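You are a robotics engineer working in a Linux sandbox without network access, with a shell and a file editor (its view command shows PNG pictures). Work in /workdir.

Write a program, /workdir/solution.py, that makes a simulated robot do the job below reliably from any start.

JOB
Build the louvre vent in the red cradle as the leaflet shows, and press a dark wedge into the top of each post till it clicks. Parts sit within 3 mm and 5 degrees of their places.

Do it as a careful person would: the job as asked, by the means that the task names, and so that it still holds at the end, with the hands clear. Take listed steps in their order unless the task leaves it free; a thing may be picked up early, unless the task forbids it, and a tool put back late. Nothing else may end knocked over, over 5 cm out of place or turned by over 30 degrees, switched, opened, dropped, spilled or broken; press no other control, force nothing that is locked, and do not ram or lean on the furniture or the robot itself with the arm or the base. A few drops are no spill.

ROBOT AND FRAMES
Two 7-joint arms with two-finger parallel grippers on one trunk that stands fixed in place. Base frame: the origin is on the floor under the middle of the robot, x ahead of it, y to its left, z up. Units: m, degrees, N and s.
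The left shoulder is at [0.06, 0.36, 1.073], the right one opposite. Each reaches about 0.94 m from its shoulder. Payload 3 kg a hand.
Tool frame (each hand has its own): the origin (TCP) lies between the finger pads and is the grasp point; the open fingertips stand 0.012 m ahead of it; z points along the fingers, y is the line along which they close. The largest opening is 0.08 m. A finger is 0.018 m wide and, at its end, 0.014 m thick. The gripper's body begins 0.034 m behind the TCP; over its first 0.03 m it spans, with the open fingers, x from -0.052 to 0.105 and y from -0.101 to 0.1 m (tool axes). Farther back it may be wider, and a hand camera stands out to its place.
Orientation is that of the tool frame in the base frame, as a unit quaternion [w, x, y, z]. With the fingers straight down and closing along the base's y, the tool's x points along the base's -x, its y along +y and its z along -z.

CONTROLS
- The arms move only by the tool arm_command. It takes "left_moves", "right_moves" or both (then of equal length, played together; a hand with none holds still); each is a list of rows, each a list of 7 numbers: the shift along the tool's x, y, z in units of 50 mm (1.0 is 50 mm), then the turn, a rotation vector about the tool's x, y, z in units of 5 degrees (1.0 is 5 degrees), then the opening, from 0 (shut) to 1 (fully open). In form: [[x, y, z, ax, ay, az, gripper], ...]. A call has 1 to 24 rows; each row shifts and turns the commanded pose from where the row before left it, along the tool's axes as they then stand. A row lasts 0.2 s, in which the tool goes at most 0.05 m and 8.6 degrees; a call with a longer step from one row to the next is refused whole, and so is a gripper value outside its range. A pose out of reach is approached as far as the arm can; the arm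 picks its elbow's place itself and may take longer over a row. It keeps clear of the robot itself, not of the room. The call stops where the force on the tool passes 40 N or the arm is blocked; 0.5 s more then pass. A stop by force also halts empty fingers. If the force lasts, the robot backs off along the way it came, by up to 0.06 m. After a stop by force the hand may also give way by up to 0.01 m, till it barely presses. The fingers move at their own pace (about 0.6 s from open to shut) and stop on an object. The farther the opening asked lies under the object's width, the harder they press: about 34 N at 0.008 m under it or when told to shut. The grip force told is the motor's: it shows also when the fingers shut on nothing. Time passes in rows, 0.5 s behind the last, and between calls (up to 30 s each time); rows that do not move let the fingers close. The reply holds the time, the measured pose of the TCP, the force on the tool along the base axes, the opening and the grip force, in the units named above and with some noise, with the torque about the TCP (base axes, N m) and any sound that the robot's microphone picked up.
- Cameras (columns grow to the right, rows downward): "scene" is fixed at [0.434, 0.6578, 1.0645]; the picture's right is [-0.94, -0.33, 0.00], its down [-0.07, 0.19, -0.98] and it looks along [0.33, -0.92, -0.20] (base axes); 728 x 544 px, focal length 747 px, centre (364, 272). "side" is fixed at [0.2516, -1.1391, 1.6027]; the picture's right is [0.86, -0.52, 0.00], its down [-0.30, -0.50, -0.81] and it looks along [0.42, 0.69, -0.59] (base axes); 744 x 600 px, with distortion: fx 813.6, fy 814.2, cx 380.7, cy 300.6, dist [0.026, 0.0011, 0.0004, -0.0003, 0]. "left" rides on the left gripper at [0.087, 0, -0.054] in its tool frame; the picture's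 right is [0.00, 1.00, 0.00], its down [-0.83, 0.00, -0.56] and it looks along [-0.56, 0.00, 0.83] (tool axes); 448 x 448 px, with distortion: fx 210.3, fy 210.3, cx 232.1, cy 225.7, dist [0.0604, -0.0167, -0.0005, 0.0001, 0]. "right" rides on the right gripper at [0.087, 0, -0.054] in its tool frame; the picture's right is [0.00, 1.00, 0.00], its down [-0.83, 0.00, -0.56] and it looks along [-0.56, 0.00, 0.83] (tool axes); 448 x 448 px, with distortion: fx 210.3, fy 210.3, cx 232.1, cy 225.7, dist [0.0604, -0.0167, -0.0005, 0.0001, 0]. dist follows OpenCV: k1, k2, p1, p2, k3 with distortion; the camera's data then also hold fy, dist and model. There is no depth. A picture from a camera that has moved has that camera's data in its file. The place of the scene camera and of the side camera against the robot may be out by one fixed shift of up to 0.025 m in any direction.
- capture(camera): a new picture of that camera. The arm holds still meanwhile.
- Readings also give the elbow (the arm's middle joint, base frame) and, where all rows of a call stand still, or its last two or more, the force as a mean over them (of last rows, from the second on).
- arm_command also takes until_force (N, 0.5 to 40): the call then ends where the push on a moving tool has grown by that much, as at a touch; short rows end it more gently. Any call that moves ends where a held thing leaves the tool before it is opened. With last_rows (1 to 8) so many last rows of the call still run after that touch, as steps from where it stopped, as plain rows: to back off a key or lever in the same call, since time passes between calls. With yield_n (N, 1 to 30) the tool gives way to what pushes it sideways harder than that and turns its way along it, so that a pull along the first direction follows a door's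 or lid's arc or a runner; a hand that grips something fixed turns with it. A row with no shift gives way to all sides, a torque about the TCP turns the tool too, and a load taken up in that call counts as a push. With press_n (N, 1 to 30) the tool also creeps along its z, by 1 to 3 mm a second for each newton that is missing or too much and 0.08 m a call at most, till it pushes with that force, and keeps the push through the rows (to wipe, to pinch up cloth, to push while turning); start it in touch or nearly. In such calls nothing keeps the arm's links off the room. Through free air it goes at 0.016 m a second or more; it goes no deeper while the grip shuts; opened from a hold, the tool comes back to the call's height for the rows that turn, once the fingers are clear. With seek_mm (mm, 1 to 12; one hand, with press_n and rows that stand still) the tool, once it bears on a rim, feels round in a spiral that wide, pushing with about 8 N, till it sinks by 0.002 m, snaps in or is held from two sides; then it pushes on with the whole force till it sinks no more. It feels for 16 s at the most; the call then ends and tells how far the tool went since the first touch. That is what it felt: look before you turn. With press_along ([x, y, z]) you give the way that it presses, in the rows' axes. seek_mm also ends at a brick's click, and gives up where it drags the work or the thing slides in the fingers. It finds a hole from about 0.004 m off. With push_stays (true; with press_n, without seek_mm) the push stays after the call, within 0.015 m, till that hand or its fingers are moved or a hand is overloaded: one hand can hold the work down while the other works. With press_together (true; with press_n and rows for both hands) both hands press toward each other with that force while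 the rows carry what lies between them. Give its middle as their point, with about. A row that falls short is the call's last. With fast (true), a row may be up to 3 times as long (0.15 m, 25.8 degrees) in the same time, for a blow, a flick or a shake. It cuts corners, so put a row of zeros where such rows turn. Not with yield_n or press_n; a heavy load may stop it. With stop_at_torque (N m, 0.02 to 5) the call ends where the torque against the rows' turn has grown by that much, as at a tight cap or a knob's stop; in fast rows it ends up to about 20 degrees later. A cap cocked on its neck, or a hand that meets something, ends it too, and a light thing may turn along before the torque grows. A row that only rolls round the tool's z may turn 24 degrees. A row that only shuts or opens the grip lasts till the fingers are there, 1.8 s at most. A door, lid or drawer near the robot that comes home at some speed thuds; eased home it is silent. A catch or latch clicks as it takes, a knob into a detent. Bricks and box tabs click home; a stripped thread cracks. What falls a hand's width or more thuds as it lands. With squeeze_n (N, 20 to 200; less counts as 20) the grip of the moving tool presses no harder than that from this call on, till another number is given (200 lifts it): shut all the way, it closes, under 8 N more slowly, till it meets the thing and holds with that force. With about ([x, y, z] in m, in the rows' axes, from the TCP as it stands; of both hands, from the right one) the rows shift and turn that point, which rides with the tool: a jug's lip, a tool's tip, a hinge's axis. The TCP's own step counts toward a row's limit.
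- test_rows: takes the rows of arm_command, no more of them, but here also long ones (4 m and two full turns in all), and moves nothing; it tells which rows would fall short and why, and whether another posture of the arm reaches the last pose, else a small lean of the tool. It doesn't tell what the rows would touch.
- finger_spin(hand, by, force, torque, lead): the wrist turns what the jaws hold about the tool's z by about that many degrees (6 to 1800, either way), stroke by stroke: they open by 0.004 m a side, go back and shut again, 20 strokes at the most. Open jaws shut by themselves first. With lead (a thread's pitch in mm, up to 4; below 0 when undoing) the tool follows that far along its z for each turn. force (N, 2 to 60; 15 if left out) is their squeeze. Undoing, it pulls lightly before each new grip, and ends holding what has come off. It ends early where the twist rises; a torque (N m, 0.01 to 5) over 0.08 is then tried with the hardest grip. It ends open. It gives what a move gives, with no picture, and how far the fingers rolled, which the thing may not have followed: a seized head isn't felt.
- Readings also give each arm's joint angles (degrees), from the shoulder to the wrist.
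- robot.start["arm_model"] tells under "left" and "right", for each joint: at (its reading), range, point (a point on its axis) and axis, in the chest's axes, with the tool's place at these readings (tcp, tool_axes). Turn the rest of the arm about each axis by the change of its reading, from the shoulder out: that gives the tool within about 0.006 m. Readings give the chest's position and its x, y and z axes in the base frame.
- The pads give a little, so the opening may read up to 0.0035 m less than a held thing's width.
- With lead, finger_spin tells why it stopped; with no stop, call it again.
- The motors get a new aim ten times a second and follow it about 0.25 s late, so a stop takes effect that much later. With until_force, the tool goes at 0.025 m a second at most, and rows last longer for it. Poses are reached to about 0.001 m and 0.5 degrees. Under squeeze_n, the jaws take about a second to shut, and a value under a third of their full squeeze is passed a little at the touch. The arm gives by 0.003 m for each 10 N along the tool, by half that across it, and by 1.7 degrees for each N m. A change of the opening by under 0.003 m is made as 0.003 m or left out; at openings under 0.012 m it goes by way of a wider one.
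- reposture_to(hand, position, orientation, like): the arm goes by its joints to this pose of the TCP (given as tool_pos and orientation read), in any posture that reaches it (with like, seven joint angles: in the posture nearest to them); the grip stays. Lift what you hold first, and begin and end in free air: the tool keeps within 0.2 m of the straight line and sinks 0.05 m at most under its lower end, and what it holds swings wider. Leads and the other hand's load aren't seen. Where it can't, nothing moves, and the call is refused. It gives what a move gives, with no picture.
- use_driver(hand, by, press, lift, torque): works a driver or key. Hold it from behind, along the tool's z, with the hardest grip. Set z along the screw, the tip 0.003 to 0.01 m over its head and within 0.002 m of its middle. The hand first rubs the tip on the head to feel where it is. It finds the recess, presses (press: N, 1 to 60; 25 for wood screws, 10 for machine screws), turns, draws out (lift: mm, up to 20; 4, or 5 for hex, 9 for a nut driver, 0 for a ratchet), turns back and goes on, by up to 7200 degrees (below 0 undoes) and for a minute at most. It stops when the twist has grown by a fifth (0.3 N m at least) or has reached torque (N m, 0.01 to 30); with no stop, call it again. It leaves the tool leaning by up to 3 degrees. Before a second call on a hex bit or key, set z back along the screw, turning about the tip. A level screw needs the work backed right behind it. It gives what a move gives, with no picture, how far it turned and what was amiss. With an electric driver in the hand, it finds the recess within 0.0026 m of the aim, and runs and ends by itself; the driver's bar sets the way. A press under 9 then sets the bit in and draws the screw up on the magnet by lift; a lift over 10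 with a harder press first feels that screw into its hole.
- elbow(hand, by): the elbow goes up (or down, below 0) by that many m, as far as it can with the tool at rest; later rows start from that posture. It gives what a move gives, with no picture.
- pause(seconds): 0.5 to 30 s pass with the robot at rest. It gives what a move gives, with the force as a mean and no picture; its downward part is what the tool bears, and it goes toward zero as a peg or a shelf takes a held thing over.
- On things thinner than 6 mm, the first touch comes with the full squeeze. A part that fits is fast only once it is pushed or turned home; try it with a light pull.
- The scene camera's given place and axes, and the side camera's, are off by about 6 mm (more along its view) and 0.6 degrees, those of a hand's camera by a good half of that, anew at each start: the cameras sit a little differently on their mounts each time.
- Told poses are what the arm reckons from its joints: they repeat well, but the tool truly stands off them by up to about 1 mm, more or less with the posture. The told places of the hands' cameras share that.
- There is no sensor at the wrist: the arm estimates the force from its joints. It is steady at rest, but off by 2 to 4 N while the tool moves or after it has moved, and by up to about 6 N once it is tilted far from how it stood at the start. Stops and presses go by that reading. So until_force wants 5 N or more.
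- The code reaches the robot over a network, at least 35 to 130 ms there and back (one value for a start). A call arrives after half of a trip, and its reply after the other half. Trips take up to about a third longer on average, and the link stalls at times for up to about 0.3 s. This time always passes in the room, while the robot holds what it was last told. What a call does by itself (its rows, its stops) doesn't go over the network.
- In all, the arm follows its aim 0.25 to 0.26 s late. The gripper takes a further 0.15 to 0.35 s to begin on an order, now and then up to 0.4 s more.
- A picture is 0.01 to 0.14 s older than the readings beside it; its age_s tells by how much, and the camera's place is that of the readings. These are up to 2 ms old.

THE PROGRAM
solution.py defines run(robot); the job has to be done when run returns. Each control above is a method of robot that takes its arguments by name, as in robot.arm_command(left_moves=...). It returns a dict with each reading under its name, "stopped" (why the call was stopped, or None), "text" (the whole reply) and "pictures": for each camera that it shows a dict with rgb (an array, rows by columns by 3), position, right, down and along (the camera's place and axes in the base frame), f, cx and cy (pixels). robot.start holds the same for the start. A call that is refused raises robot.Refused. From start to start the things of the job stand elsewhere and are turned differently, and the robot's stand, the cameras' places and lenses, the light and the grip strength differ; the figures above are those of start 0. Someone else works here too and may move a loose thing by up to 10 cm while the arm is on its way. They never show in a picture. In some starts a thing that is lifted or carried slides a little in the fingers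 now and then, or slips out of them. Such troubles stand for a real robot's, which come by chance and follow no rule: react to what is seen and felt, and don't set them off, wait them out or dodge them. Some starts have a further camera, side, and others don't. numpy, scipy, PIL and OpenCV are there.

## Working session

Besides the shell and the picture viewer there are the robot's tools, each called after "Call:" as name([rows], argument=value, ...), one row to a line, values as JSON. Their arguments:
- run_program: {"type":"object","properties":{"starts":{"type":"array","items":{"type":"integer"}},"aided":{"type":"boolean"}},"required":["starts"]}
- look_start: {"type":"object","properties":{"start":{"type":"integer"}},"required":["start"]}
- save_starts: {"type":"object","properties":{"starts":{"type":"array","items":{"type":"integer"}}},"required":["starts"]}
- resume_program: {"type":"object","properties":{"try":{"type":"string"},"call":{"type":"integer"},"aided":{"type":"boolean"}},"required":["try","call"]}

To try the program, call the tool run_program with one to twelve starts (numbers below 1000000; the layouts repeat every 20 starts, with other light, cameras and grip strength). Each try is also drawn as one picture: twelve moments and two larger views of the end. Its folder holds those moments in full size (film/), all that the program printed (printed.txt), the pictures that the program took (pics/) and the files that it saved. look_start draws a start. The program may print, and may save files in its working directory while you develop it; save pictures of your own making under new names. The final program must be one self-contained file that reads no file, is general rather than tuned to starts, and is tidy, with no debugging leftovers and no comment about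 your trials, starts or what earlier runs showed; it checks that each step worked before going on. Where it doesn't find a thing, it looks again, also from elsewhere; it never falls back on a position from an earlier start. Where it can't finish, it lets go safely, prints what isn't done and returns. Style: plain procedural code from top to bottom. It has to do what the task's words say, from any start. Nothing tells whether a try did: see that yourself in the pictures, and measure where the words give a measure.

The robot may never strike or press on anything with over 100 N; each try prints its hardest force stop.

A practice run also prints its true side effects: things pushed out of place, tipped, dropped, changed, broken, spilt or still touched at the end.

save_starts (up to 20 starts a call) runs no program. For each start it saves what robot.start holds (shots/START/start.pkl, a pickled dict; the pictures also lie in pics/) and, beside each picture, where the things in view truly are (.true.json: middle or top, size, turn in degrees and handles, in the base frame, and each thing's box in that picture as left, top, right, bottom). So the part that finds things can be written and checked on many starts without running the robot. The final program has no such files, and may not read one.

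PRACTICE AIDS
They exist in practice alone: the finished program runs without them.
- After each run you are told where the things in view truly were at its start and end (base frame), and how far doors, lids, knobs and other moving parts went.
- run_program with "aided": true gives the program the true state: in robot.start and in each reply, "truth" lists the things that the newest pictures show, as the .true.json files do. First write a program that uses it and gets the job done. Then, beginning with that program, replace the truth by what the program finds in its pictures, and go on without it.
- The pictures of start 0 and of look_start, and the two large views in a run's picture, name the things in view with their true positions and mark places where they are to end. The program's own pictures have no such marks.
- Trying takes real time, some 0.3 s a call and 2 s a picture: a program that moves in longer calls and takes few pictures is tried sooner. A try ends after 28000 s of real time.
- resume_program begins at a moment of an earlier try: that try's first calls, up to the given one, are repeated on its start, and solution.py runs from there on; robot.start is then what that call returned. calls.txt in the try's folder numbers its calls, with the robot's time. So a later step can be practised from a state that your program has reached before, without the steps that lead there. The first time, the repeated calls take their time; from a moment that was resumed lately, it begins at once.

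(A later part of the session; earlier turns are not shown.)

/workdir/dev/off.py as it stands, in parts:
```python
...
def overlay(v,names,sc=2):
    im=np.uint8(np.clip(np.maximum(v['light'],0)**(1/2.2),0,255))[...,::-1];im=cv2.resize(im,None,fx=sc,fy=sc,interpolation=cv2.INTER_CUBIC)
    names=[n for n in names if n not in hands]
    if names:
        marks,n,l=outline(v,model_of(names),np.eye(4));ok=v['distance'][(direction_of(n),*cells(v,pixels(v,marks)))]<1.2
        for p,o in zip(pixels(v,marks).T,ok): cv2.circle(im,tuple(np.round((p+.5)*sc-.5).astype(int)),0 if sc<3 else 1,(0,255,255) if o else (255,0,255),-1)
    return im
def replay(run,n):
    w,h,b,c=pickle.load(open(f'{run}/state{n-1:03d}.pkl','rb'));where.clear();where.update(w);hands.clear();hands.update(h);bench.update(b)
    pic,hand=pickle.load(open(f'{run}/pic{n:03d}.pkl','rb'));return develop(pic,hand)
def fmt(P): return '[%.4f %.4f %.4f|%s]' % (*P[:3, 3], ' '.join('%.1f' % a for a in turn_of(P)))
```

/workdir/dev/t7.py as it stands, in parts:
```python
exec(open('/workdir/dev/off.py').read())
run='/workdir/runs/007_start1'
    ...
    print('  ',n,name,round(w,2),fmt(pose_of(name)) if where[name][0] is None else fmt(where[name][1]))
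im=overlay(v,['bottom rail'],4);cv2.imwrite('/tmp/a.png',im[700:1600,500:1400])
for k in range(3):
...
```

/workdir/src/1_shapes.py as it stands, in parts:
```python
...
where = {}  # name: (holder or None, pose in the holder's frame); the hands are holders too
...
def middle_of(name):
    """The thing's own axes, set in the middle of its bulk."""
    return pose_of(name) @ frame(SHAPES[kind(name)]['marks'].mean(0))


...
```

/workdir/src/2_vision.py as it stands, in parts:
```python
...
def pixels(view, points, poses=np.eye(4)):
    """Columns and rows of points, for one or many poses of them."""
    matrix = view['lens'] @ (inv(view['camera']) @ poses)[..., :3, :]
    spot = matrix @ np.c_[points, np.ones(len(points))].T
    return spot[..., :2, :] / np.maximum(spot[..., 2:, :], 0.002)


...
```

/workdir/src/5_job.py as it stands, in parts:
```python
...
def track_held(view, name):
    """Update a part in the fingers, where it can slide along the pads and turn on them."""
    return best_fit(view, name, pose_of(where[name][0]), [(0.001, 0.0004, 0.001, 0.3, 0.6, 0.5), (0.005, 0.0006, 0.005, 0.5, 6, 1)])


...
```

View /workdir/runs/008_start1/film.png

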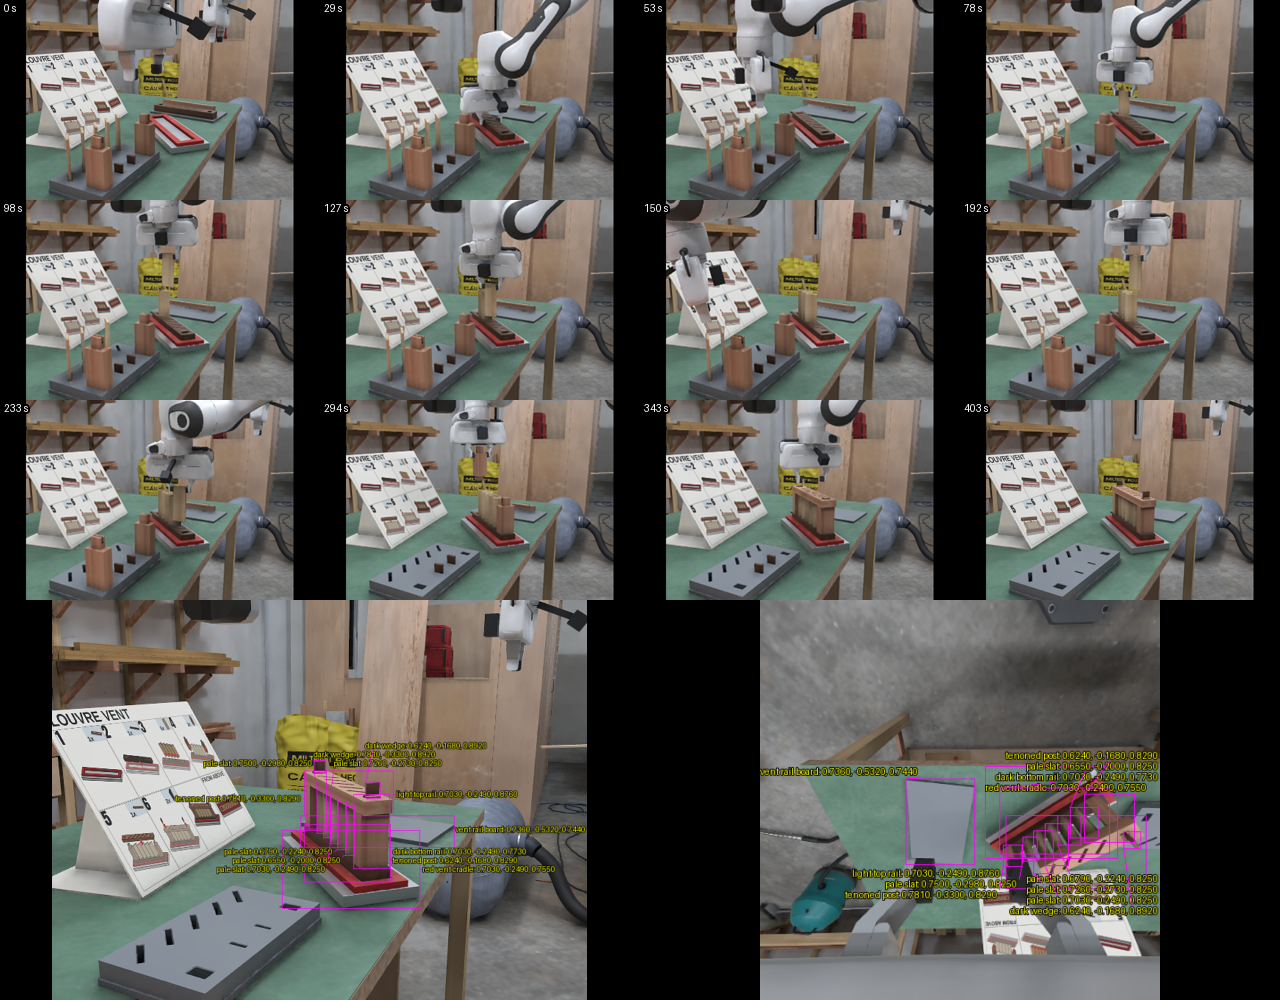

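```bash
cd /workdir; grep -v "discover\|END\|fingers" runs/008_start1/printed.txt | cut -c1-130 | sed 's/stopped in row.*the force.*/TOUCH/' | awk '/^PICK|^INSERT|follow|HEARD|feel|^[a-zA-Z]/' | cut -c1-120
```

```text
PICK 4 t=3 bottom rail right w44 lean 0 x0 open 0.066 [0.7414 -0.4890 0.7515|0.7 -0.4 172.8]
    follow 11 right err [ 0.  -0.4  1.1] [-0.   0.2 -0.1] F [-0.3  0.1  1.5] o 0.066 
INSERT 13 t=21 bottom rail ('cradle', 0)
    follow 18 right err [-0.9  0.2  8.9] [-0.3 -0.2 -0.2] F [-2.4  1.1  2.5] o 0.0435 TOUCH
    follow 24 right err [-0.5 -0.1 10.9] [-0.2 -0.1 -0. ] F [-2.   0.5  0.5] o 0.0435 TOUCH
    feel stopped in row 5 (right hand): it sank and bears again, or is held from two sides; the commanded pose is now th
chest axes: [[1.0, 0.0, 0.0], [0.0, 1.0, 0.0], [0.0, 0.0, 1.0]]
stopped in row 5 (right hand): it sank and bears again, or is held from two sides; the commanded pose is now the measure
PICK 28 t=48 slat 5 right w40 lean 0 x0 open 0.062 [0.7584 -0.0162 0.7476|-0.0 -0.0 -47.2]
    follow 32 right err [-0.2 -0.1 -1.5] [-0.3 -0.1  0.2] F [-0.5 -0.5 -0.7] o 0.0615 
INSERT 34 t=61 slat 5 ('bottom rail', 0)
    follow 40 right err [-0.1 -0.4 16.2] [-0.3  0.1 -0.2] F [ 0.7 -1.1  1.2] o 0.04 TOUCH
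    follow 45 right err [ 0.3  0.6 18.2] [-0.4 -0.2  0.3] F [-1.   0.9 -0.3] o 0.04 TOUCH
    feel stopped in row 5 (right hand): it sank and bears again, or is held from two sides; the commanded pose is now th
chest axes: [[1.0, 0.0, 0.0], [0.0, 1.0, 0.0], [0.0, 0.0, 1.0]]
stopped in row 5 (right hand): it sank and bears again, or is held from two sides; the commanded pose is now the measure
PICK 49 t=80 slat 3 right w40 lean 12 x0 open 0.062 [0.7622 0.0732 0.7483|0.2 0.0 -47.1]
    follow 53 right err [-0.8  0.2 -0.7] [ 0.2 -0.   0.2] F [-0.5  0.   1.2] o 0.0619 
INSERT 55 t=93 slat 3 ('bottom rail', 1)
    follow 56 right err [-2.1  0.8  0.1] [-0.5  0.   0. ] F [-0.3  1.4 -0.3] o 0.04 
    follow 61 right err [-0.2 -0.   3.1] [ 0.  -0.   0.1] F [-0.5  0.2  2. ] o 0.04 TOUCH
PICK 64 t=107 slat 4 right w40 lean 12 x0 open 0.062 [0.7595 0.0282 0.7484|0.0 0.1 -47.0]
    follow 68 right err [0.4 0.2 1.1] [-0.2  0.   0.1] F [-0.5 -0.3  0.1] o 0.0619 
INSERT 70 t=120 slat 4 ('bottom rail', 2)
    follow 76 right err [0.4 0.1 7.2] [ 0.2 -0.  -0.1] F [ 0.6  0.1 -0.6] o 0.0393 TOUCH
    follow 81 right err [-0.4 -0.2 17.4] [ 0.2 -0.1  0.1] F [ 0.7 -0.4 -0.4] o 0.0391 TOUCH
    feel stopped in row 5 (right hand): it sank and bears again, or is held from two sides; the commanded pose is now th
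stopped in row 5 (right hand): it sank and bears again, or is held from two sides; the commanded pose is now the measure
PICK 85 t=142 slat 1 left w40 lean -12 x0 open 0.062 [0.7638 0.1608 0.7482|-0.0 0.1 -47.0]
    follow 90 left err [ 0.3  0.8 -0.5] [-0.4 -0.1  0.1] F [ 0.4 -0.2 -0.7] o 0.0619 
INSERT 92 t=158 slat 1 ('rack', 4)
    follow 99 left err [ 0.2 -0.1  3. ] [ 0.3 -0.1  0. ] F [-1.4  0.9  4.3] o 0.04 
    follow 101 left err [-0.5  0.  -3.9] [0. 0. 0.] F [-0.2 -0.4 -1.5] o 0.0619 
PICK 102 t=173 slat 1 right w40 lean 0 x0 open 0.062 [0.7584 -0.0154 0.7485|-0.1 0.3 132.8]
    follow 103 left err [ 2.1  0.9 -0.3] [ 0.  -0.1 -0.2] F [-1.6  0.6 -1.3] o 0.0619 
    follow 104 right err [ 1.2 -1.9 -0.7] [-0.2  0.2 -0.1] F [-1.9  0.5  0.6] o 0.0622 
    follow 107 right err [ 0.3  0.5 -0.8] [-0.1 -0.2  0.2] F [-0.5  0.7  0.7] o 0.0622 
INSERT 109 t=190 slat 1 ('bottom rail', 3)
    follow 115 right err [ 0.3  0.6 14.5] [-0.   0.1  0.3] F [-0.6  0.6  0.6] o 0.0391 TOUCH
    follow 120 right err [-0.5 -0.2 18.6] [ 0.3 -0.3  0.1] F [-0.9  0.1  0.5] o 0.0391 TOUCH
    feel stopped in row 5 (right hand): it sank and bears again, or is held from two sides; the commanded pose is now th
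stopped in row 5 (right hand): it sank and bears again, or is held from two sides; the commanded pose is now the measure
PICK 124 t=211 slat 2 left w40 lean -12 x0 open 0.062 [0.7635 0.1169 0.7490|0.1 -0.1 -47.0]
    follow 129 left err [0.2 0.1 0.9] [-0.2  0.1 -0.1] F [ 0.   0.2 -0.9] o 0.0619 
INSERT 131 t=227 slat 2 ('bottom rail', 4)
    follow 137 left err [ 0.4 -0.5  2.9] [-0.   0.2 -0.1] F [-1.8 -0.1  2.4] o 0.0391 
    follow 139 left err [-0.4  0.7 -2.9] [ 0.2 -0.  -0. ] F [-0.2  0.3 -3.6] o 0.0622 
PICK 140 t=239 post 2 right w44 lean 0 x0 open 0.066 [0.6772 -0.0155 0.7509|-0.0 0.1 -92.1]
    follow 141 left err [-0.3  0.  -2.3] [-0.5 -0.3  0. ] F [-0.2 -1.8 -3.2] o 0.0622 
    follow 142 right err [0.4 1.1 2.1] [ 0.1 -0.1 -0.2] F [-1.   0.2  0. ] o 0.0661 
    follow 145 right err [ 0.9 -0.7 -0.5] [-0.   0.1  0.1] F [-1.6  0.1  1.2] o 0.0661 
INSERT 147 t=254 post 2 ('bottom rail', 1)
    follow 153 right err [-0.4  0.1 20. ] [ 0.1  0.2 -0.1] F [-1.1  0.1  1.7] o 0.0435 TOUCH
    follow 158 right err [ 0.2  0.7 20.5] [-0.1 -0.1  0.2] F [-1.3 -0.8 -0.2] o 0.0435 TOUCH
    feel stopped in row 5 (right hand): it sank and bears again, or is held from two sides; the commanded pose is now th
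chest axes: [[1.0, 0.0, 0.0], [0.0, 1.0, 0.0], [0.0, 0.0, 1.0]]
stopped in row 5 (right hand): it sank and bears again, or is held from two sides; the commanded pose is now the measure
PICK 162 t=277 post 1 right w44 lean -12 x0 open 0.066 [0.6849 0.1656 0.7519|0.2 -0.0 -92.0]
    follow 166 right err [ 0.2 -0.5 -0.1] [ 0.2 -0.   0.1] F [-0.9  0.4  0.9] o 0.0665 
INSERT 168 t=290 post 1 ('bottom rail', 0)
    follow 174 right err [ 0.6 -0.2  5.5] [-0.1 -0.1  0.4] F [-1.5  0.4 -0.2] o 0.0433 TOUCH
PICK 177 t=304 top rail right w44 lean 0 x0 open 0.066 [0.7728 -0.6220 0.7440|9.3 -0.5 -17.1]
    follow 178 right err [-2.3  1.  -1.4] [ 0.2  0.1 -0.4] F [-0.9  0.4  1.2] o 0.0665 
    follow 183 right err [-0.2  0.4  0.1] [ 0.1 -0.   0.1] F [-1.2  0.7  0.3] o 0.0665 
INSERT 185 t=318 top rail ('bottom rail', 0)
    follow 190 right err [ 0.3 -0.2 20.7] [-0.5 -0.3 -0.1] F [-0.9  0.2 -0.7] o 0.0437 TOUCH
    follow 196 right err [0.3 0.8 4.5] [-0.2 -0.   0.1] F [-1.4 -0.1  1.1] o 0.043 TOUCH
PICK 199 t=343 wedge 1 right w20 lean 0 x0 open 0.042 [0.6829 0.1011 0.7571|0.3 -0.0 -92.1]
    follow 205 right err [-0.4  0.  -0. ] [-0.1  0.   0.2] F [-0.1 -0.3  0.8] o 0.0421 
INSERT 207 t=355 wedge 1 ('top rail', 1)
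    follow 208 right err [ 1.5  0.1 -2.1] [0.3 0.2 0.2] F [-1.1  0.3  0.1] o 0.0191 
    follow 211 right err [ 0.4 -0.4  4.1] [-0.1 -0.1  0.1] F [-1.6  0.4  0.9] o 0.0191 TOUCH
      HEARD snap
    follow 212 right err [ 0.9  0.  22.8] [-0.1 -0.3  0.1] F [-1.7  0.2  3.1] o 0.0191 TOUCH
PICK 215 t=370 wedge 2 left w20 lean 0 x0 open 0.042 [0.6802 0.0509 0.7568|0.3 0.1 -92.2]
    follow 222 left err [0.4 0.  0.4] [-0.1 -0.   0. ] F [-0.1  1.1 -0.8] o 0.0421 
INSERT 224 t=385 wedge 2 ('top rail', 0)
    follow 228 left err [0.5 0.8 6. ] [ 0.1  0.4 -0.2] F [-0.5 -0.8 -1.3] o 0.0191 TOUCH
      HEARD snap
    follow 229 left err [ 0.6 -0.4 22.9] [-0.2 -0.4 -0. ] F [-1.1  0.2 -0.9] o 0.0191 TOUCH
    follow 233 left err [ 2.9 -2.2 -1.8] [-0.1  0.3 -0.2] F [-1.   1.2 -2.5] o 0.0421 
The vent is built.
robot time 403 real 649 cpu 59 calls 233
```

```bash
cd /workdir; sed -n '/^INSERT 13/,/^PICK 85/p' runs/008_start1/printed.txt | grep -v "fingers\|^chest\|^stopped\|travel" | sed 's/stopped in row.*the force.*/TOUCH/' | cut -c1-110; cat dev/mont.py
```

```text
INSERT 13 t=21 bottom rail ('cradle', 0)
   look 15 right t=24 faint 25
     fit bottom rail 0.94 (e0.94 c0.95 L1244) d [0.2 0.7 1. ] mm [-0.  -0.1  0.2] deg
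     fit cradle      0.97 (e0.98 c0.71 L870) d [-0.4  0.4 -0.3] mm [-0.2  0.   0.1] deg
     discover cradle right 0.90 [0.7108 -0.2547 0.7383|-0.2 0.1 -45.8]
    follow 18 right err [-0.9  0.2  8.9] [-0.3 -0.2 -0.2] F [-2.4  1.1  2.5] o 0.0435 TOUCH
   look 21 right t=32 faint 24
     fit bottom rail 0.92 (e0.93 c0.90 L1242) d [-0.1 -0.5 -0.6] mm [ 0.  -1.5 -0. ] deg
     fit cradle      0.97 (e0.98 c0.71 L873) d [ 1.2 -0.5 -0.1] mm [-0.2 -0.  -0.1] deg
     discover cradle right 0.94 [0.7058 -0.2503 0.7384|-0.1 0.2 -45.8]
    follow 24 right err [-0.5 -0.1 10.9] [-0.2 -0.1 -0. ] F [-2.   0.5  0.5] o 0.0435 TOUCH
    feel stopped in row 5 (right hand): it sank and bears again, or is held from two sides; the commanded pose
   look 28 right t=48 faint 23
     fit cradle      0.95 (e0.95 c0.95 L2788) d [-1.3 -1.   1. ] mm [ 0.1 -0.2  0. ] deg
     fit bottom rail 0.96 (e0.96 c0.90 L1504) d [0.2 0.1 0.3] mm [-0.   0.1 -0. ] deg
PICK 28 t=48 slat 5 right w40 lean 0 x0 open 0.062 [0.7584 -0.0162 0.7476|-0.0 -0.0 -47.2]
   look 30 right t=53 faint 24
     fit rack        0.82 (e0.82 c0.83 L2373) d [-1.3  0.4  0.7] mm [0.1 0.2 0.1] deg
     discover rack right 0.82 [0.7222 0.0747 0.7392|0.2 0.1 -92.1]
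     fit slat 5      0.86 (e0.90 c0.88 L262) d [ 0.  -0.  -0.1] mm [-0.  0.  0.] deg
    follow 32 right err [-0.2 -0.1 -1.5] [-0.3 -0.1  0.2] F [-0.5 -0.5 -0.7] o 0.0615 
INSERT 34 t=61 slat 5 ('bottom rail', 0)
   look 36 right t=63 faint 27
     fit slat 5      0.78 (e0.80 c0.97 L470) d [ 0.5  0.1 -1.7] mm [-0.   0.1 -0. ] deg
     fit cradle      0.96 (e0.97 c0.74 L2441) d [-0.2  0.1  0.1] mm [ 0.1  0.1 -0.2] deg
     discover cradle right 0.96 [0.7036 -0.2493 0.7386|0.1 0.0 -46.1]
     fit bottom rail 0.89 (e0.94 c0.56 L1056) d [0.1 0.2 0. ] mm [ 0. -0. -0.] deg
   look 38 right t=66 faint 24
     fit slat 5      0.70 (e0.71 c0.97 L470) d [-0.5 -0.4  1.2] mm [-0.   1.  -0.1] deg
     fit cradle      0.90 (e0.91 c0.74 L2561) d [-1.   1.2  0.4] mm [0.1 0.1 0.2] deg
     fit bottom rail 0.89 (e0.89 c0.60 L997) d [0.1 0.2 0.2] mm [-0.  -0.1 -0. ] deg
    follow 40 right err [-0.1 -0.4 16.2] [-0.3  0.1 -0.2] F [ 0.7 -1.1  1.2] o 0.04 TOUCH
   look 43 right t=71 faint 23
     fit slat 5      0.69 (e0.70 c0.86 L477) d [-1.1  0.5 -2. ] mm [-0.1 -0.3 -0. ] deg
     fit cradle      0.89 (e0.90 c0.74 L2646) d [-0.4 -0.1  0.3] mm [-0.  0. -0.] deg
     fit bottom rail 0.88 (e0.91 c0.57 L1022) d [0.2 0.1 0.2] mm [-0.  -0.1  0. ] deg
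    follow 45 right err [ 0.3  0.6 18.2] [-0.4 -0.2  0.3] F [-1.   0.9 -0.3] o 0.04 TOUCH
    feel stopped in row 5 (right hand): it sank and bears again, or is held from two sides; the commanded pose
   look 49 right t=80 faint 24
     fit cradle      0.90 (e0.90 c0.78 L2828) d [ 0.2 -0.1  0.3] mm [ 0.2  0.  -0.1] deg
     fit bottom rail 0.85 (e0.89 c0.56 L915) d [0.3 0.1 0.2] mm [-0. -0. -0.] deg
     fit slat 5      0.83 (e0.86 c0.97 L306) d [-0.1 -0.   0.3] mm [ 0.2 -0.3  0. ] deg
PICK 49 t=80 slat 3 right w40 lean 12 x0 open 0.062 [0.7622 0.0732 0.7483|0.2 0.0 -47.1]
   look 51 right t=86 faint 25
     fit rack        0.84 (e0.85 c0.88 L2956) d [ 1.1 -1.1  1. ] mm [-0.1  0.   0.1] deg
     discover rack right 0.84 [0.7211 0.0736 0.7395|-0.1 0.1 -92.0]
     fit slat 3      0.87 (e0.92 c0.88 L204) d [ 0.   0.  -0.1] mm [-0.   0.1 -0.1] deg
    follow 53 right err [-0.8  0.2 -0.7] [ 0.2 -0.   0.2] F [-0.5  0.   1.2] o 0.0619 
INSERT 55 t=93 slat 3 ('bottom rail', 1)
    follow 56 right err [-2.1  0.8  0.1] [-0.5  0.   0. ] F [-0.3  1.4 -0.3] o 0.04 
   look 57 right t=98 faint 26
     fit slat 3      0.83 (e0.85 c0.97 L423) d [ 0.2  0.  -0.1] mm [-0.1 -0.4 -0.1] deg
     fit cradle      0.95 (e0.96 c0.75 L2379) d [ 0.1 -0.2 -0. ] mm [0.1 0.1 0.1] deg
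     discover cradle right 0.95 [0.7035 -0.2477 0.7385|0.1 0.0 -46.0]
     fit bottom rail 0.87 (e0.92 c0.56 L886) d [0.1 0.1 0.1] mm [ 0. -0. -0.] deg
   look 59 right t=101 faint 24
     fit slat 3      0.80 (e0.82 c0.97 L386) d [-0.   0.  -0.4] mm [-0.1  0.1 -0. ] deg
     fit cradle      0.95 (e0.95 c0.76 L2501) d [-0.4 -0.2  0.4] mm [0.  0.1 0.1] deg
     fit bottom rail 0.83 (e0.92 c0.51 L1048) d [0.2 0.2 0.2] mm [ 0.1 -0.  -0. ] deg
    follow 61 right err [-0.2 -0.   3.1] [ 0.  -0.   0.1] F [-0.5  0.2  2. ] o 0.04 TOUCH
   look 64 right t=107 faint 25
     fit cradle      0.93 (e0.93 c0.84 L2796) d [-0.1  0.3  0.4] mm [-0.   0.1 -0.1] deg
     fit bottom rail 0.72 (e0.85 c0.46 L982) d [ 0.  -0.1  0.2] mm [ 0.1  0.  -0. ] deg
     fit slat 3      0.78 (e0.81 c0.96 L238) d [0.1 0.  0. ] mm [-0.   0.3 -0. ] deg
PICK 64 t=107 slat 4 right w40 lean 12 x0 open 0.062 [0.7595 0.0282 0.7484|0.0 0.1 -47.0]
   look 66 right t=112 faint 26
     fit rack        0.86 (e0.86 c0.89 L2998) d [-0.7 -0.3  0.7] mm [-0.1  0.   0. ] deg
     discover rack right 0.86 [0.7208 0.0743 0.7392|-0.1 0.1 -92.0]
     fit slat 4      0.83 (e0.87 c0.97 L211) d [-0.   0.  -0.1] mm [-0.1  0.  -0.1] deg
    follow 68 right err [0.4 0.2 1.1] [-0.2  0.   0.1] F [-0.5 -0.3  0.1] o 0.0619 
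INSERT 70 t=120 slat 4 ('bottom rail', 2)
   look 72 right t=124 faint 26
     fit slat 4      0.83 (e0.86 c0.97 L342) d [-0.3 -0.   0.3] mm [-0.1 -0.6  0. ] deg
     fit cradle      0.93 (e0.94 c0.76 L2625) d [ 0.3 -0.  -0. ] mm [-0.  0.  0.] deg
     discover cradle right 0.93 [0.7033 -0.2474 0.7385|0.0 0.0 -45.8]
     fit bottom rail 0.85 (e0.89 c0.56 L884) d [ 0.1 -0.2  0.1] mm [ 0.1 -0.   0. ] deg
   look 74 right t=127 faint 24
     fit slat 4      0.71 (e0.74 c0.97 L305) d [-0.1 -0.1 -0.1] mm [-0.1  0.1  0.1] deg
     fit cradle      0.93 (e0.94 c0.74 L3134) d [ 0.1 -0.2  0.3] mm [-0.   0.1  0. ] deg
     fit bottom rail 0.78 (e0.87 c0.50 L824) d [0.5 1.4 2.5] mm [ 2.8 -0.2 -0. ] deg
    follow 76 right err [0.4 0.1 7.2] [ 0.2 -0.  -0.1] F [ 0.6  0.1 -0.6] o 0.0393 TOUCH
   look 79 right t=133 faint 25
     fit slat 4      0.70 (e0.72 c0.97 L344) d [ 0.2 -0.2  0.5] mm [ 0.1  0.2 -0. ] deg
     fit cradle      0.75 (e0.76 c0.76 L2577) d [-0.1 -0.2 -0. ] mm [ 0.1  0.  -0. ] deg
     fit bottom rail 0.75 (e0.90 c0.44 L1008) d [-0.  -0.   0.1] mm [0.1 0.  0. ] deg
    follow 81 right err [-0.4 -0.2 17.4] [ 0.2 -0.1  0.1] F [ 0.7 -0.4 -0.4] o 0.0391 TOUCH
    feel stopped in row 5 (right hand): it sank and bears again, or is held from two sides; the commanded pose
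   look 85 right t=142 faint 24
     fit cradle      0.92 (e0.93 c0.82 L3188) d [ 0.2 -0.3  0.1] mm [ 0.1  0.1 -0. ] deg
     fit bottom rail 0.79 (e0.92 c0.47 L1029) d [ 0.  -0.   0.2] mm [ 0.1  0.  -0. ] deg
     fit slat 4      0.81 (e0.84 c0.96 L231) d [ 0.1  0.1 -0.2] mm [-0.4  0.3  0. ] deg
PICK 85 t=142 slat 1 left w40 lean -12 x0 open 0.062 [0.7638 0.1608 0.7482|-0.0 0.1 -47.0]
INSERT 131 t=227 slat 2 ('bottom rail', 4)
   look 133 left t=230 faint 20
     fit slat 2      0.78 (e0.80 c0.81 L418) d [0.3 0.1 1.7] mm [ 0.1 -0.3 -0. ] deg
     fit cradle      0.92 (e0.93 c0.75 L2809) d [ 0.9 -1.8 -0.4] mm [-0.1 -0.   0.1] deg
     discover cradle left 0.92 [0.7027 -0.2498 0.7380|-0.2 0.1 -46.2]
     fit bottom rail 0.77 (e0.91 c0.47 L817) d [-0.3 -0.   0.1] mm [-0.1 -0.   0. ] deg
   look 135 left t=233 faint 18
     fit slat 2      0.80 (e0.82 c0.76 L416) d [-0.4 -0.  -0.4] mm [-0.  -0.4 -0. ] deg
     fit cradle      0.83 (e0.83 c0.74 L2962) d [ 0.3 -0.2  0.1] mm [-0.1 -0.  -0. ] deg
     fit bottom rail 0.64 (e0.82 c0.40 L754) d [-0.   0.   0.1] mm [ 0.  0. -0.] deg
    follow 137 left err [ 0.4 -0.5  2.9] [-0.   0.2 -0.1] F [-1.8 -0.1  2.4] o 0.0391 
    follow 139 left err [-0.4  0.7 -2.9] [ 0.2 -0.  -0. ] F [-0.2  0.3 -3.6] o 0.0622 
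   look 140 left t=239 faint 19
     fit cradle      0.83 (e0.83 c0.78 L3279) d [-0.1 -0.   0.4] mm [-0.  0. -0.] deg
     fit bottom rail 0.66 (e0.80 c0.44 L698) d [-0.   0.   0.2] mm [-0.  0. -0.] deg
     fit slat 2      0.81 (e0.84 c0.91 L338) d [ 0.  -0.   0.1] mm [-0.  -0.   0.1] deg
PICK 140 t=239 post 2 right w44 lean 0 x0 open 0.066 [0.6772 -0.0155 0.7509|-0.0 0.1 -92.1]
    follow 141 left err [-0.3  0.  -2.3] [-0.5 -0.3  0. ] F [-0.2 -1.8 -3.2] o 0.0622 
    follow 142 right err [0.4 1.1 2.1] [ 0.1 -0.1 -0.2] F [-1.   0.2  0. ] o 0.0661 
   look 143 right t=247 faint 25
     fit rack        0.84 (e0.85 c0.88 L1805) d [-1.4  1.3  1.3] mm [0.2 0.1 0.1] deg
     discover rack right 0.84 [0.7219 0.0744 0.7397|0.3 -0.0 -92.0]
     fit post 2      0.75 (e0.77 c0.81 L423) d [-0.  -0.   0.1] mm [0.  0.1 0.1] deg
    follow 145 right err [ 0.9 -0.7 -0.5] [-0.   0.1  0.1] F [-1.6  0.1  1.2] o 0.0661 
INSERT 147 t=254 post 2 ('bottom rail', 1)
   look 149 right t=259 faint 26
     fit post 2      0.78 (e0.79 c0.93 L570) d [-1.1  0.4 -1.9] mm [-0.9  0.1  0.4] deg
     fit cradle      0.81 (e0.82 c0.73 L983) d [ 0.2  0.9 -0.1] mm [ 0.  -0.  -0.1] deg
     discover cradle right 0.81 [0.7039 -0.2492 0.7385|-0.0 -0.0 -45.8]
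     fit bottom rail 0.86 (e0.89 c0.65 L288) d [-0.1 -0.2  0. ] mm [ 0. -0. -0.] deg
   look 151 right t=262 faint 26
     fit post 2      0.75 (e0.77 c0.67 L574) d [-0.1 -0.4 -0.1] mm [-0.1  0.  -0. ] deg
     fit cradle      0.80 (e0.90 c0.50 L993) d [ 0.7 -0.2 -0.1] mm [-0.  -0.1 -0. ] deg
     fit bottom rail 0.39 (e0.75 c0.15 L179) d [ 0.2 -0.3 -0. ] mm [ 0.   0.  -0.1] deg
    follow 153 right err [-0.4  0.1 20. ] [ 0.1  0.2 -0.1] F [-1.1  0.1  1.7] o 0.0435 TOUCH
   look 156 right t=267 faint 26
     fit post 2      0.75 (e0.76 c0.72 L610) d [0.5 0.2 0.2] mm [-0.1 -0.   0. ] deg
     fit cradle      0.88 (e0.91 c0.58 L995) d [-0.3  0.2 -0.2] mm [-0.  -0.1  0. ] deg
     fit bottom rail 0.39 (e0.75 c0.15 L186) d [ 0.3 -0.3 -0.1] mm [ 0.   0.  -0.1] deg
    follow 158 right err [ 0.2  0.7 20.5] [-0.1 -0.1  0.2] F [-1.3 -0.8 -0.2] o 0.0435 TOUCH
    feel stopped in row 5 (right hand): it sank and bears again, or is held from two sides; the commanded pose
   look 162 right t=277 faint 26
     fit cradle      0.84 (e0.84 c0.78 L2183) d [ 0.3 -0.1  0.7] mm [0.1 0.1 0.1] deg
     fit bottom rail 0.25 (e0.69 c0.00 L91) d [ 0.3  0.1 -0.1] mm [-0.  0.  0.] deg
     fit post 2      0.72 (e0.74 c0.81 L547) d [ 0.  -0.1  0.7] mm [ 0.3  0.1 -0.1] deg
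PICK 162 t=277 post 1 right w44 lean -12 x0 open 0.066 [0.6849 0.1656 0.7519|0.2 -0.0 -92.0]
   look 164 right t=282 faint 26
     fit rack        0.90 (e0.91 c0.95 L1385) d [-0.3  0.   1.7] mm [ 0.2  0.2 -0.2] deg
     discover rack right 0.90 [0.7220 0.0747 0.7402|0.3 -0.1 -92.1]
     fit post 1      0.82 (e0.84 c0.93 L456) d [0.  0.  0.2] mm [ 0.   0.1 -0. ] deg
    follow 166 right err [ 0.2 -0.5 -0.1] [ 0.2 -0.   0.1] F [-0.9  0.4  0.9] o 0.0665 
INSERT 168 t=290 post 1 ('bottom rail', 0)
   look 170 right t=294 faint 26
     fit post 1      0.76 (e0.77 c0.93 L564) d [ 0.3 -0.4  0.1] mm [-0.3  0.3  0.2] deg
     fit cradle      0.88 (e0.89 c0.67 L1144) d [-2.2  0.7 -0.1] mm [ 0.   0.1 -0.1] deg
     discover cradle right 0.88 [0.7032 -0.2477 0.7384|0.0 0.1 -46.1]
     fit bottom rail 0.72 (e0.86 c0.47 L308) d [-0.   0.2 -0. ] mm [-0. -0. -0.] deg
   look 172 right t=297 faint 23
     fit post 1      0.83 (e0.85 c0.84 L558) d [-0.5  0.2 -0.5] mm [-0.1 -0.   0.1] deg
     fit cradle      0.74 (e0.83 c0.51 L1112) d [-1.7 -0.   0.4] mm [ 0.1 -0.  -0. ] deg
     fit bottom rail 0.44 (e0.82 c0.17 L235) d [-0.6  0.3 -0.2] mm [-0.  -0.1 -0.1] deg
    follow 174 right err [ 0.6 -0.2  5.5] [-0.1 -0.1  0.4] F [-1.5  0.4 -0.2] o 0.0433 TOUCH
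   look 177 right t=304 faint 24
     fit cradle      0.78 (e0.78 c0.73 L2416) d [ 0.1 -0.1  0.9] mm [-0.   0.   0.1] deg
     fit bottom rail 0.26 (e0.72 c0.00 L103) d [-0.4  0.3 -0.1] mm [-0.  -0.1 -0.1] deg
     fit post 1      0.71 (e0.72 c0.95 L581) d [-0.   0.   0.3] mm [ 0.1  0.5 -0. ] deg
PICK 177 t=304 top rail right w44 lean 0 x0 open 0.066 [0.7728 -0.6220 0.7440|9.3 -0.5 -17.1]
    follow 178 right err [-2.3  1.  -1.4] [ 0.2  0.1 -0.4] F [-0.9  0.4  1.2] o 0.0665 
   look 179 right t=309 faint 22
     fit top rail    0.95 (e0.96 c0.69 L1449) d [-3.1  3.8  4.2] mm [ 0.5  0.7 -0.8] deg
     discover top rail right 0.94 [0.7705 -0.6183 0.7490|8.8 0.3 -17.8]
   look 181 right t=311 faint 19
     fit top rail    0.97 (e0.98 c0.93 L1447) d [-0.9  0.3 -0.8] mm [ 0.6  0.2 -0.1] deg
    follow 183 right err [-0.2  0.4  0.1] [ 0.1 -0.   0.1] F [-1.2  0.7  0.3] o 0.0665 
INSERT 185 t=318 top rail ('bottom rail', 0)
   look 187 right t=321 faint 23
     fit top rail    0.96 (e0.97 c0.95 L1213) d [-0.3  0.2 -0.6] mm [-0.   0.4  0.1] deg
     fit cradle      0.80 (e0.81 c0.72 L2309) d [2.2 0.  0.5] mm [-0.1 -0.1 -0. ] deg
     discover cradle right 0.26 [0.7503 -0.3733 0.7386|0.0 0.0 -80.5]
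     fit bottom rail 0.73 (e0.76 c0.67 L230) d [-0.4  0.1  0.1] mm [-0. -0. -0.] deg
    follow 190 right err [ 0.3 -0.2 20.7] [-0.5 -0.3 -0.1] F [-0.9  0.2 -0.7] o 0.0437 TOUCH
   look 193 right t=331 faint 25
     fit top rail    0.95 (e0.95 c0.96 L1313) d [ 0.5  0.9 11.2] mm [-0.1 -1.2 -0. ] deg
     fit cradle      0.83 (e0.83 c0.70 L2878) d [-0.1  0.   0.3] mm [ 0.1 -0.   0.1] deg
     discover cradle right 0.83 [0.7036 -0.2483 0.7388|0.1 -0.1 -45.9]
     fit bottom rail 0.85 (e0.86 c0.72 L538) d [-0.5 -0.2  0.2] mm [ 0. -0.  0.] deg
    follow 196 right err [0.3 0.8 4.5] [-0.2 -0.   0.1] F [-1.4 -0.1  1.1] o 0.043 TOUCH
   look 199 right t=343 faint 23
     fit cradle      0.91 (e0.91 c0.98 L2104) d [-0.2 -1.2  1.3] mm [-0.  -0.1  0.1] deg
     fit bottom rail 0.00 (e0.00 c0.00 L0) d [-0. -0. -0.] mm [-0.  0.  0.] deg
     fit top rail    0.94 (e0.95 c0.96 L1418) d [0.4 0.2 0.4] mm [-0.  0.  0.] deg
PICK 199 t=343 wedge 1 right w20 lean 0 x0 open 0.042 [0.6829 0.1011 0.7571|0.3 -0.0 -92.1]
   look 201 right t=348 faint 23
     fit rack        0.94 (e0.95 c0.95 L1506) d [ 0.1 -0.6  1.2] mm [0.  0.1 0. ] deg
     discover rack right 0.96 [0.7214 0.0743 0.7398|0.1 0.1 -92.2]
     fit wedge 1     0.66 (e0.77 c0.57 L73) d [ 0.  -0.  -0.1] mm [0.1 0.  0. ] deg
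   look 203 right t=350 faint 20
     fit rack        0.94 (e0.94 c0.92 L1764) d [ 0.3 -0.3  1.4] mm [ 0.1  0.2 -0. ] deg
     fit wedge 1     0.67 (e0.86 c0.43 L136) d [ 0.  -0.1  0.1] mm [ 0.1 -0.1 -0. ] deg
    follow 205 right err [-0.4  0.  -0. ] [-0.1  0.   0.2] F [-0.1 -0.3  0.8] o 0.0421 
INSERT 207 t=355 wedge 1 ('top rail', 1)
    follow 208 right err [ 1.5  0.1 -2.1] [0.3 0.2 0.2] F [-1.1  0.3  0.1] o 0.0191 
   look 209 right t=360 faint 20
     fit wedge 1     0.46 (e0.80 c0.20 L216) d [-0.1  0.5  2.4] mm [-0.   0.3 -0.1] deg
     fit cradle      0.93 (e0.93 c0.89 L1476) d [0.1 0.4 1. ] mm [-0.1 -0.1  0.1] deg
     discover cradle right 0.78 [0.6791 -0.2243 0.7393|-0.1 -0.1 -45.7]
     fit bottom rail 0.00 (e0.00 c0.00 L0) d [-0.  0. -0.] mm [-0.  0.  0.] deg
     fit top rail    0.95 (e0.96 c0.93 L969) d [0.3 0.2 0.5] mm [-0.  -0.1  0. ] deg
    follow 211 right err [ 0.4 -0.4  4.1] [-0.1 -0.1  0.1] F [-1.6  0.4  0.9] o 0.0191 TOUCH
      HEARD snap
    follow 212 right err [ 0.9  0.  22.8] [-0.1 -0.3  0.1] F [-1.7  0.2  3.1] o 0.0191 TOUCH
   look 215 right t=370 faint 22
     fit cradle      0.94 (e0.95 c0.87 L1751) d [ 0.2 -0.2  0.7] mm [-0.1 -0.1 -0.2] deg
     fit bottom rail 0.00 (e0.00 c0.00 L0) d [-0.  0. -0.] mm [-0.  0. -0.] deg
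     fit top rail    0.94 (e0.95 c0.93 L965) d [0.3 0.2 0.4] mm [-0. -0.  0.] deg
     fit wedge 1     0.77 (e0.86 c0.57 L123) d [-0.   0.   0.4] mm [-0.1 -0.   0. ] deg
PICK 215 t=370 wedge 2 left w20 lean 0 x0 open 0.042 [0.6802 0.0509 0.7568|0.3 0.1 -92.2]
   look 218 left t=377 faint 14
     fit rack        0.92 (e0.93 c0.94 L1304) d [ 2.  -0.2 -0.1] mm [-0. -0. -0.] deg
     discover rack left 0.92 [0.7209 0.0722 0.7384|0.0 0.0 -92.2]
     fit wedge 2     0.58 (e0.69 c0.57 L67) d [0.  0.  0.2] mm [-0.1  0.1  0. ] deg
   look 220 left t=380 faint 12
     fit rack        0.93 (e0.94 c0.91 L1446) d [-0.4  0.   0.1] mm [ 0. -0.  0.] deg
     fit wedge 2     0.69 (e0.77 c0.57 L138) d [0.  0.  0.3] mm [-0.1  0.1  0. ] deg
    follow 222 left err [0.4 0.  0.4] [-0.1 -0.   0. ] F [-0.1  1.1 -0.8] o 0.0421 
INSERT 224 t=385 wedge 2 ('top rail', 0)
   look 226 left t=387 faint 17
     fit wedge 2     0.50 (e0.73 c0.33 L178) d [ 1.5 -0.2 -1.1] mm [ 0.  -2.9 -0.1] deg
     fit cradle      0.80 (e0.80 c0.72 L1802) d [ 1.2 -0.6  0.2] mm [ 0.2  0.  -0.1] deg
     discover cradle left 0.80 [0.7033 -0.2504 0.7387|0.2 -0.1 -46.0]
     fit bottom rail 0.27 (e0.73 c0.00 L111) d [-0.2  0.1  0. ] mm [-0. -0.  0.] deg
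     fit top rail    0.75 (e0.76 c0.97 L665) d [0.1 0.2 0.2] mm [-0.  -0.1 -0. ] deg
    follow 228 left err [0.5 0.8 6. ] [ 0.1  0.4 -0.2] F [-0.5 -0.8 -1.3] o 0.0191 TOUCH
      HEARD snap
    follow 229 left err [ 0.6 -0.4 22.9] [-0.2 -0.4 -0. ] F [-1.1  0.2 -0.9] o 0.0191 TOUCH
   look 232 left t=398 faint 17
     fit cradle      0.87 (e0.87 c0.70 L2181) d [-0.7  0.2  0.1] mm [ 0.   0.  -0.1] deg
     fit bottom rail 0.27 (e0.74 c0.00 L114) d [-0.2  0.   0. ] mm [-0. -0.  0.] deg
     fit top rail    0.87 (e0.88 c0.97 L889) d [-0.1 -0.   0.2] mm [-0. -0.  0.] deg
     fit wedge 2     0.79 (e0.88 c0.57 L123) d [0.  0.  0.2] mm [-0.1  0.1 -0. ] deg
    follow 233 left err [ 2.9 -2.2 -1.8] [-0.1  0.3 -0.2] F [-1.   1.2 -2.5] o 0.0421 
The vent is built.
  END left None 
  END right None 
  END cradle None [0.7030 -0.2497 0.7560|0.0 0.0 -46.1]
  END rack None [0.7251 0.0726 0.7577|0.0 -0.0 -92.2]
  END slat 1 bottom rail [0.6791 -0.2254 0.8239|-0.5 -0.0 178.9]
  END slat 2 bottom rail [0.6559 -0.2010 0.8239|0.1 -0.0 -1.0]
  END slat 3 bottom rail [0.7263 -0.2745 0.8237|-0.5 -0.1 178.9]
  END slat 4 bottom rail [0.7028 -0.2504 0.8235|-0.4 -0.8 178.9]
  END slat 5 bottom rail [0.7499 -0.2992 0.8239|0.3 -0.3 -1.0]
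  END leaflet None [1.0133 -0.1984 0.8710|-0.1 -0.1 -81.8]
  END top rail bottom rail [0.7031 -0.2500 0.8780|0.1 0.0 -46.1]
  END bottom rail cradle [0.7031 -0.2499 0.7753|0.1 -0.1 133.9]
  END post 1 bottom rail [0.7818 -0.3317 0.8290|0.3 0.5 -46.1]
  END post 2 bottom rail [0.6249 -0.1682 0.8296|0.0 0.3 133.8]
  END wedge 1 top rail [0.7814 -0.3314 0.8917|0.0 -0.2 134.0]
  END wedge 2 top rail [0.6248 -0.1686 0.8918|-0.0 0.2 -46.1]
robot time 403 real 649 cpu 59 calls 233
import sys,cv2,numpy as np,glob
# usage: mont.py out cols scale files...
out,cols,sc=sys.argv[1],int(sys.argv[2]),float(sys.argv[3])
ims=[]
for f in sys.argv[4:]:
    im=cv2.imread(f); im=cv2.resize(im,None,fx=sc,fy=sc,interpolation=cv2.INTER_CUBIC if sc>1 else cv2.INTER_AREA)
    cv2.putText(im,f.split('/')[-1][:-4],(4,14),0,0.5,(0,255,255),1); ims.append(im)
H=max(i.shape[0] for i in ims);W=max(i.shape[1] for i in ims)
ims=[np.pad(i,((0,H-i.shape[0]),(0,W-i.shape[1]),(0,0))) for i in ims]
while len(ims)%cols: ims.append(np.zeros_like(ims[0]))
cv2.imwrite(out,np.vstack([np.hstack(ims[i:i+cols]) for i in range(0,len(ims),cols)]))
```

```bash
cd /workdir/runs/008_start1; python3 - <<'E'
exec(open('/workdir/dev/off.py').read())
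ims=[]
for n,name in((38,'slat 5'),(74,'slat 4'),(151,'post 2'),(226,'wedge 2')):
    v=replay('.',n);track_held(v,name);im=overlay(v,[name],4);c=pixels(v,middle_of(name)[None,:3,3])[:,0]*4
    x,y=int(c[0])-250,int(c[1])-300;ims.append(im[y:y+640,x:x+500]);print(fmt(where[name][1]))
cv2.imwrite('/tmp/a.png',np.vstack([np.hstack(ims[:2]),np.hstack(ims[2:])]))
E
```

```text
[0.0003 -0.0001 0.1031|-127.2 127.2 -0.1]
[-0.0228 0.0001 0.1018|120.5 120.8 13.0]
[-0.0010 0.0017 0.0920|179.0 0.5 -0.2]
[0.0001 -0.0002 0.0305|0.1 176.8 0.1]
```

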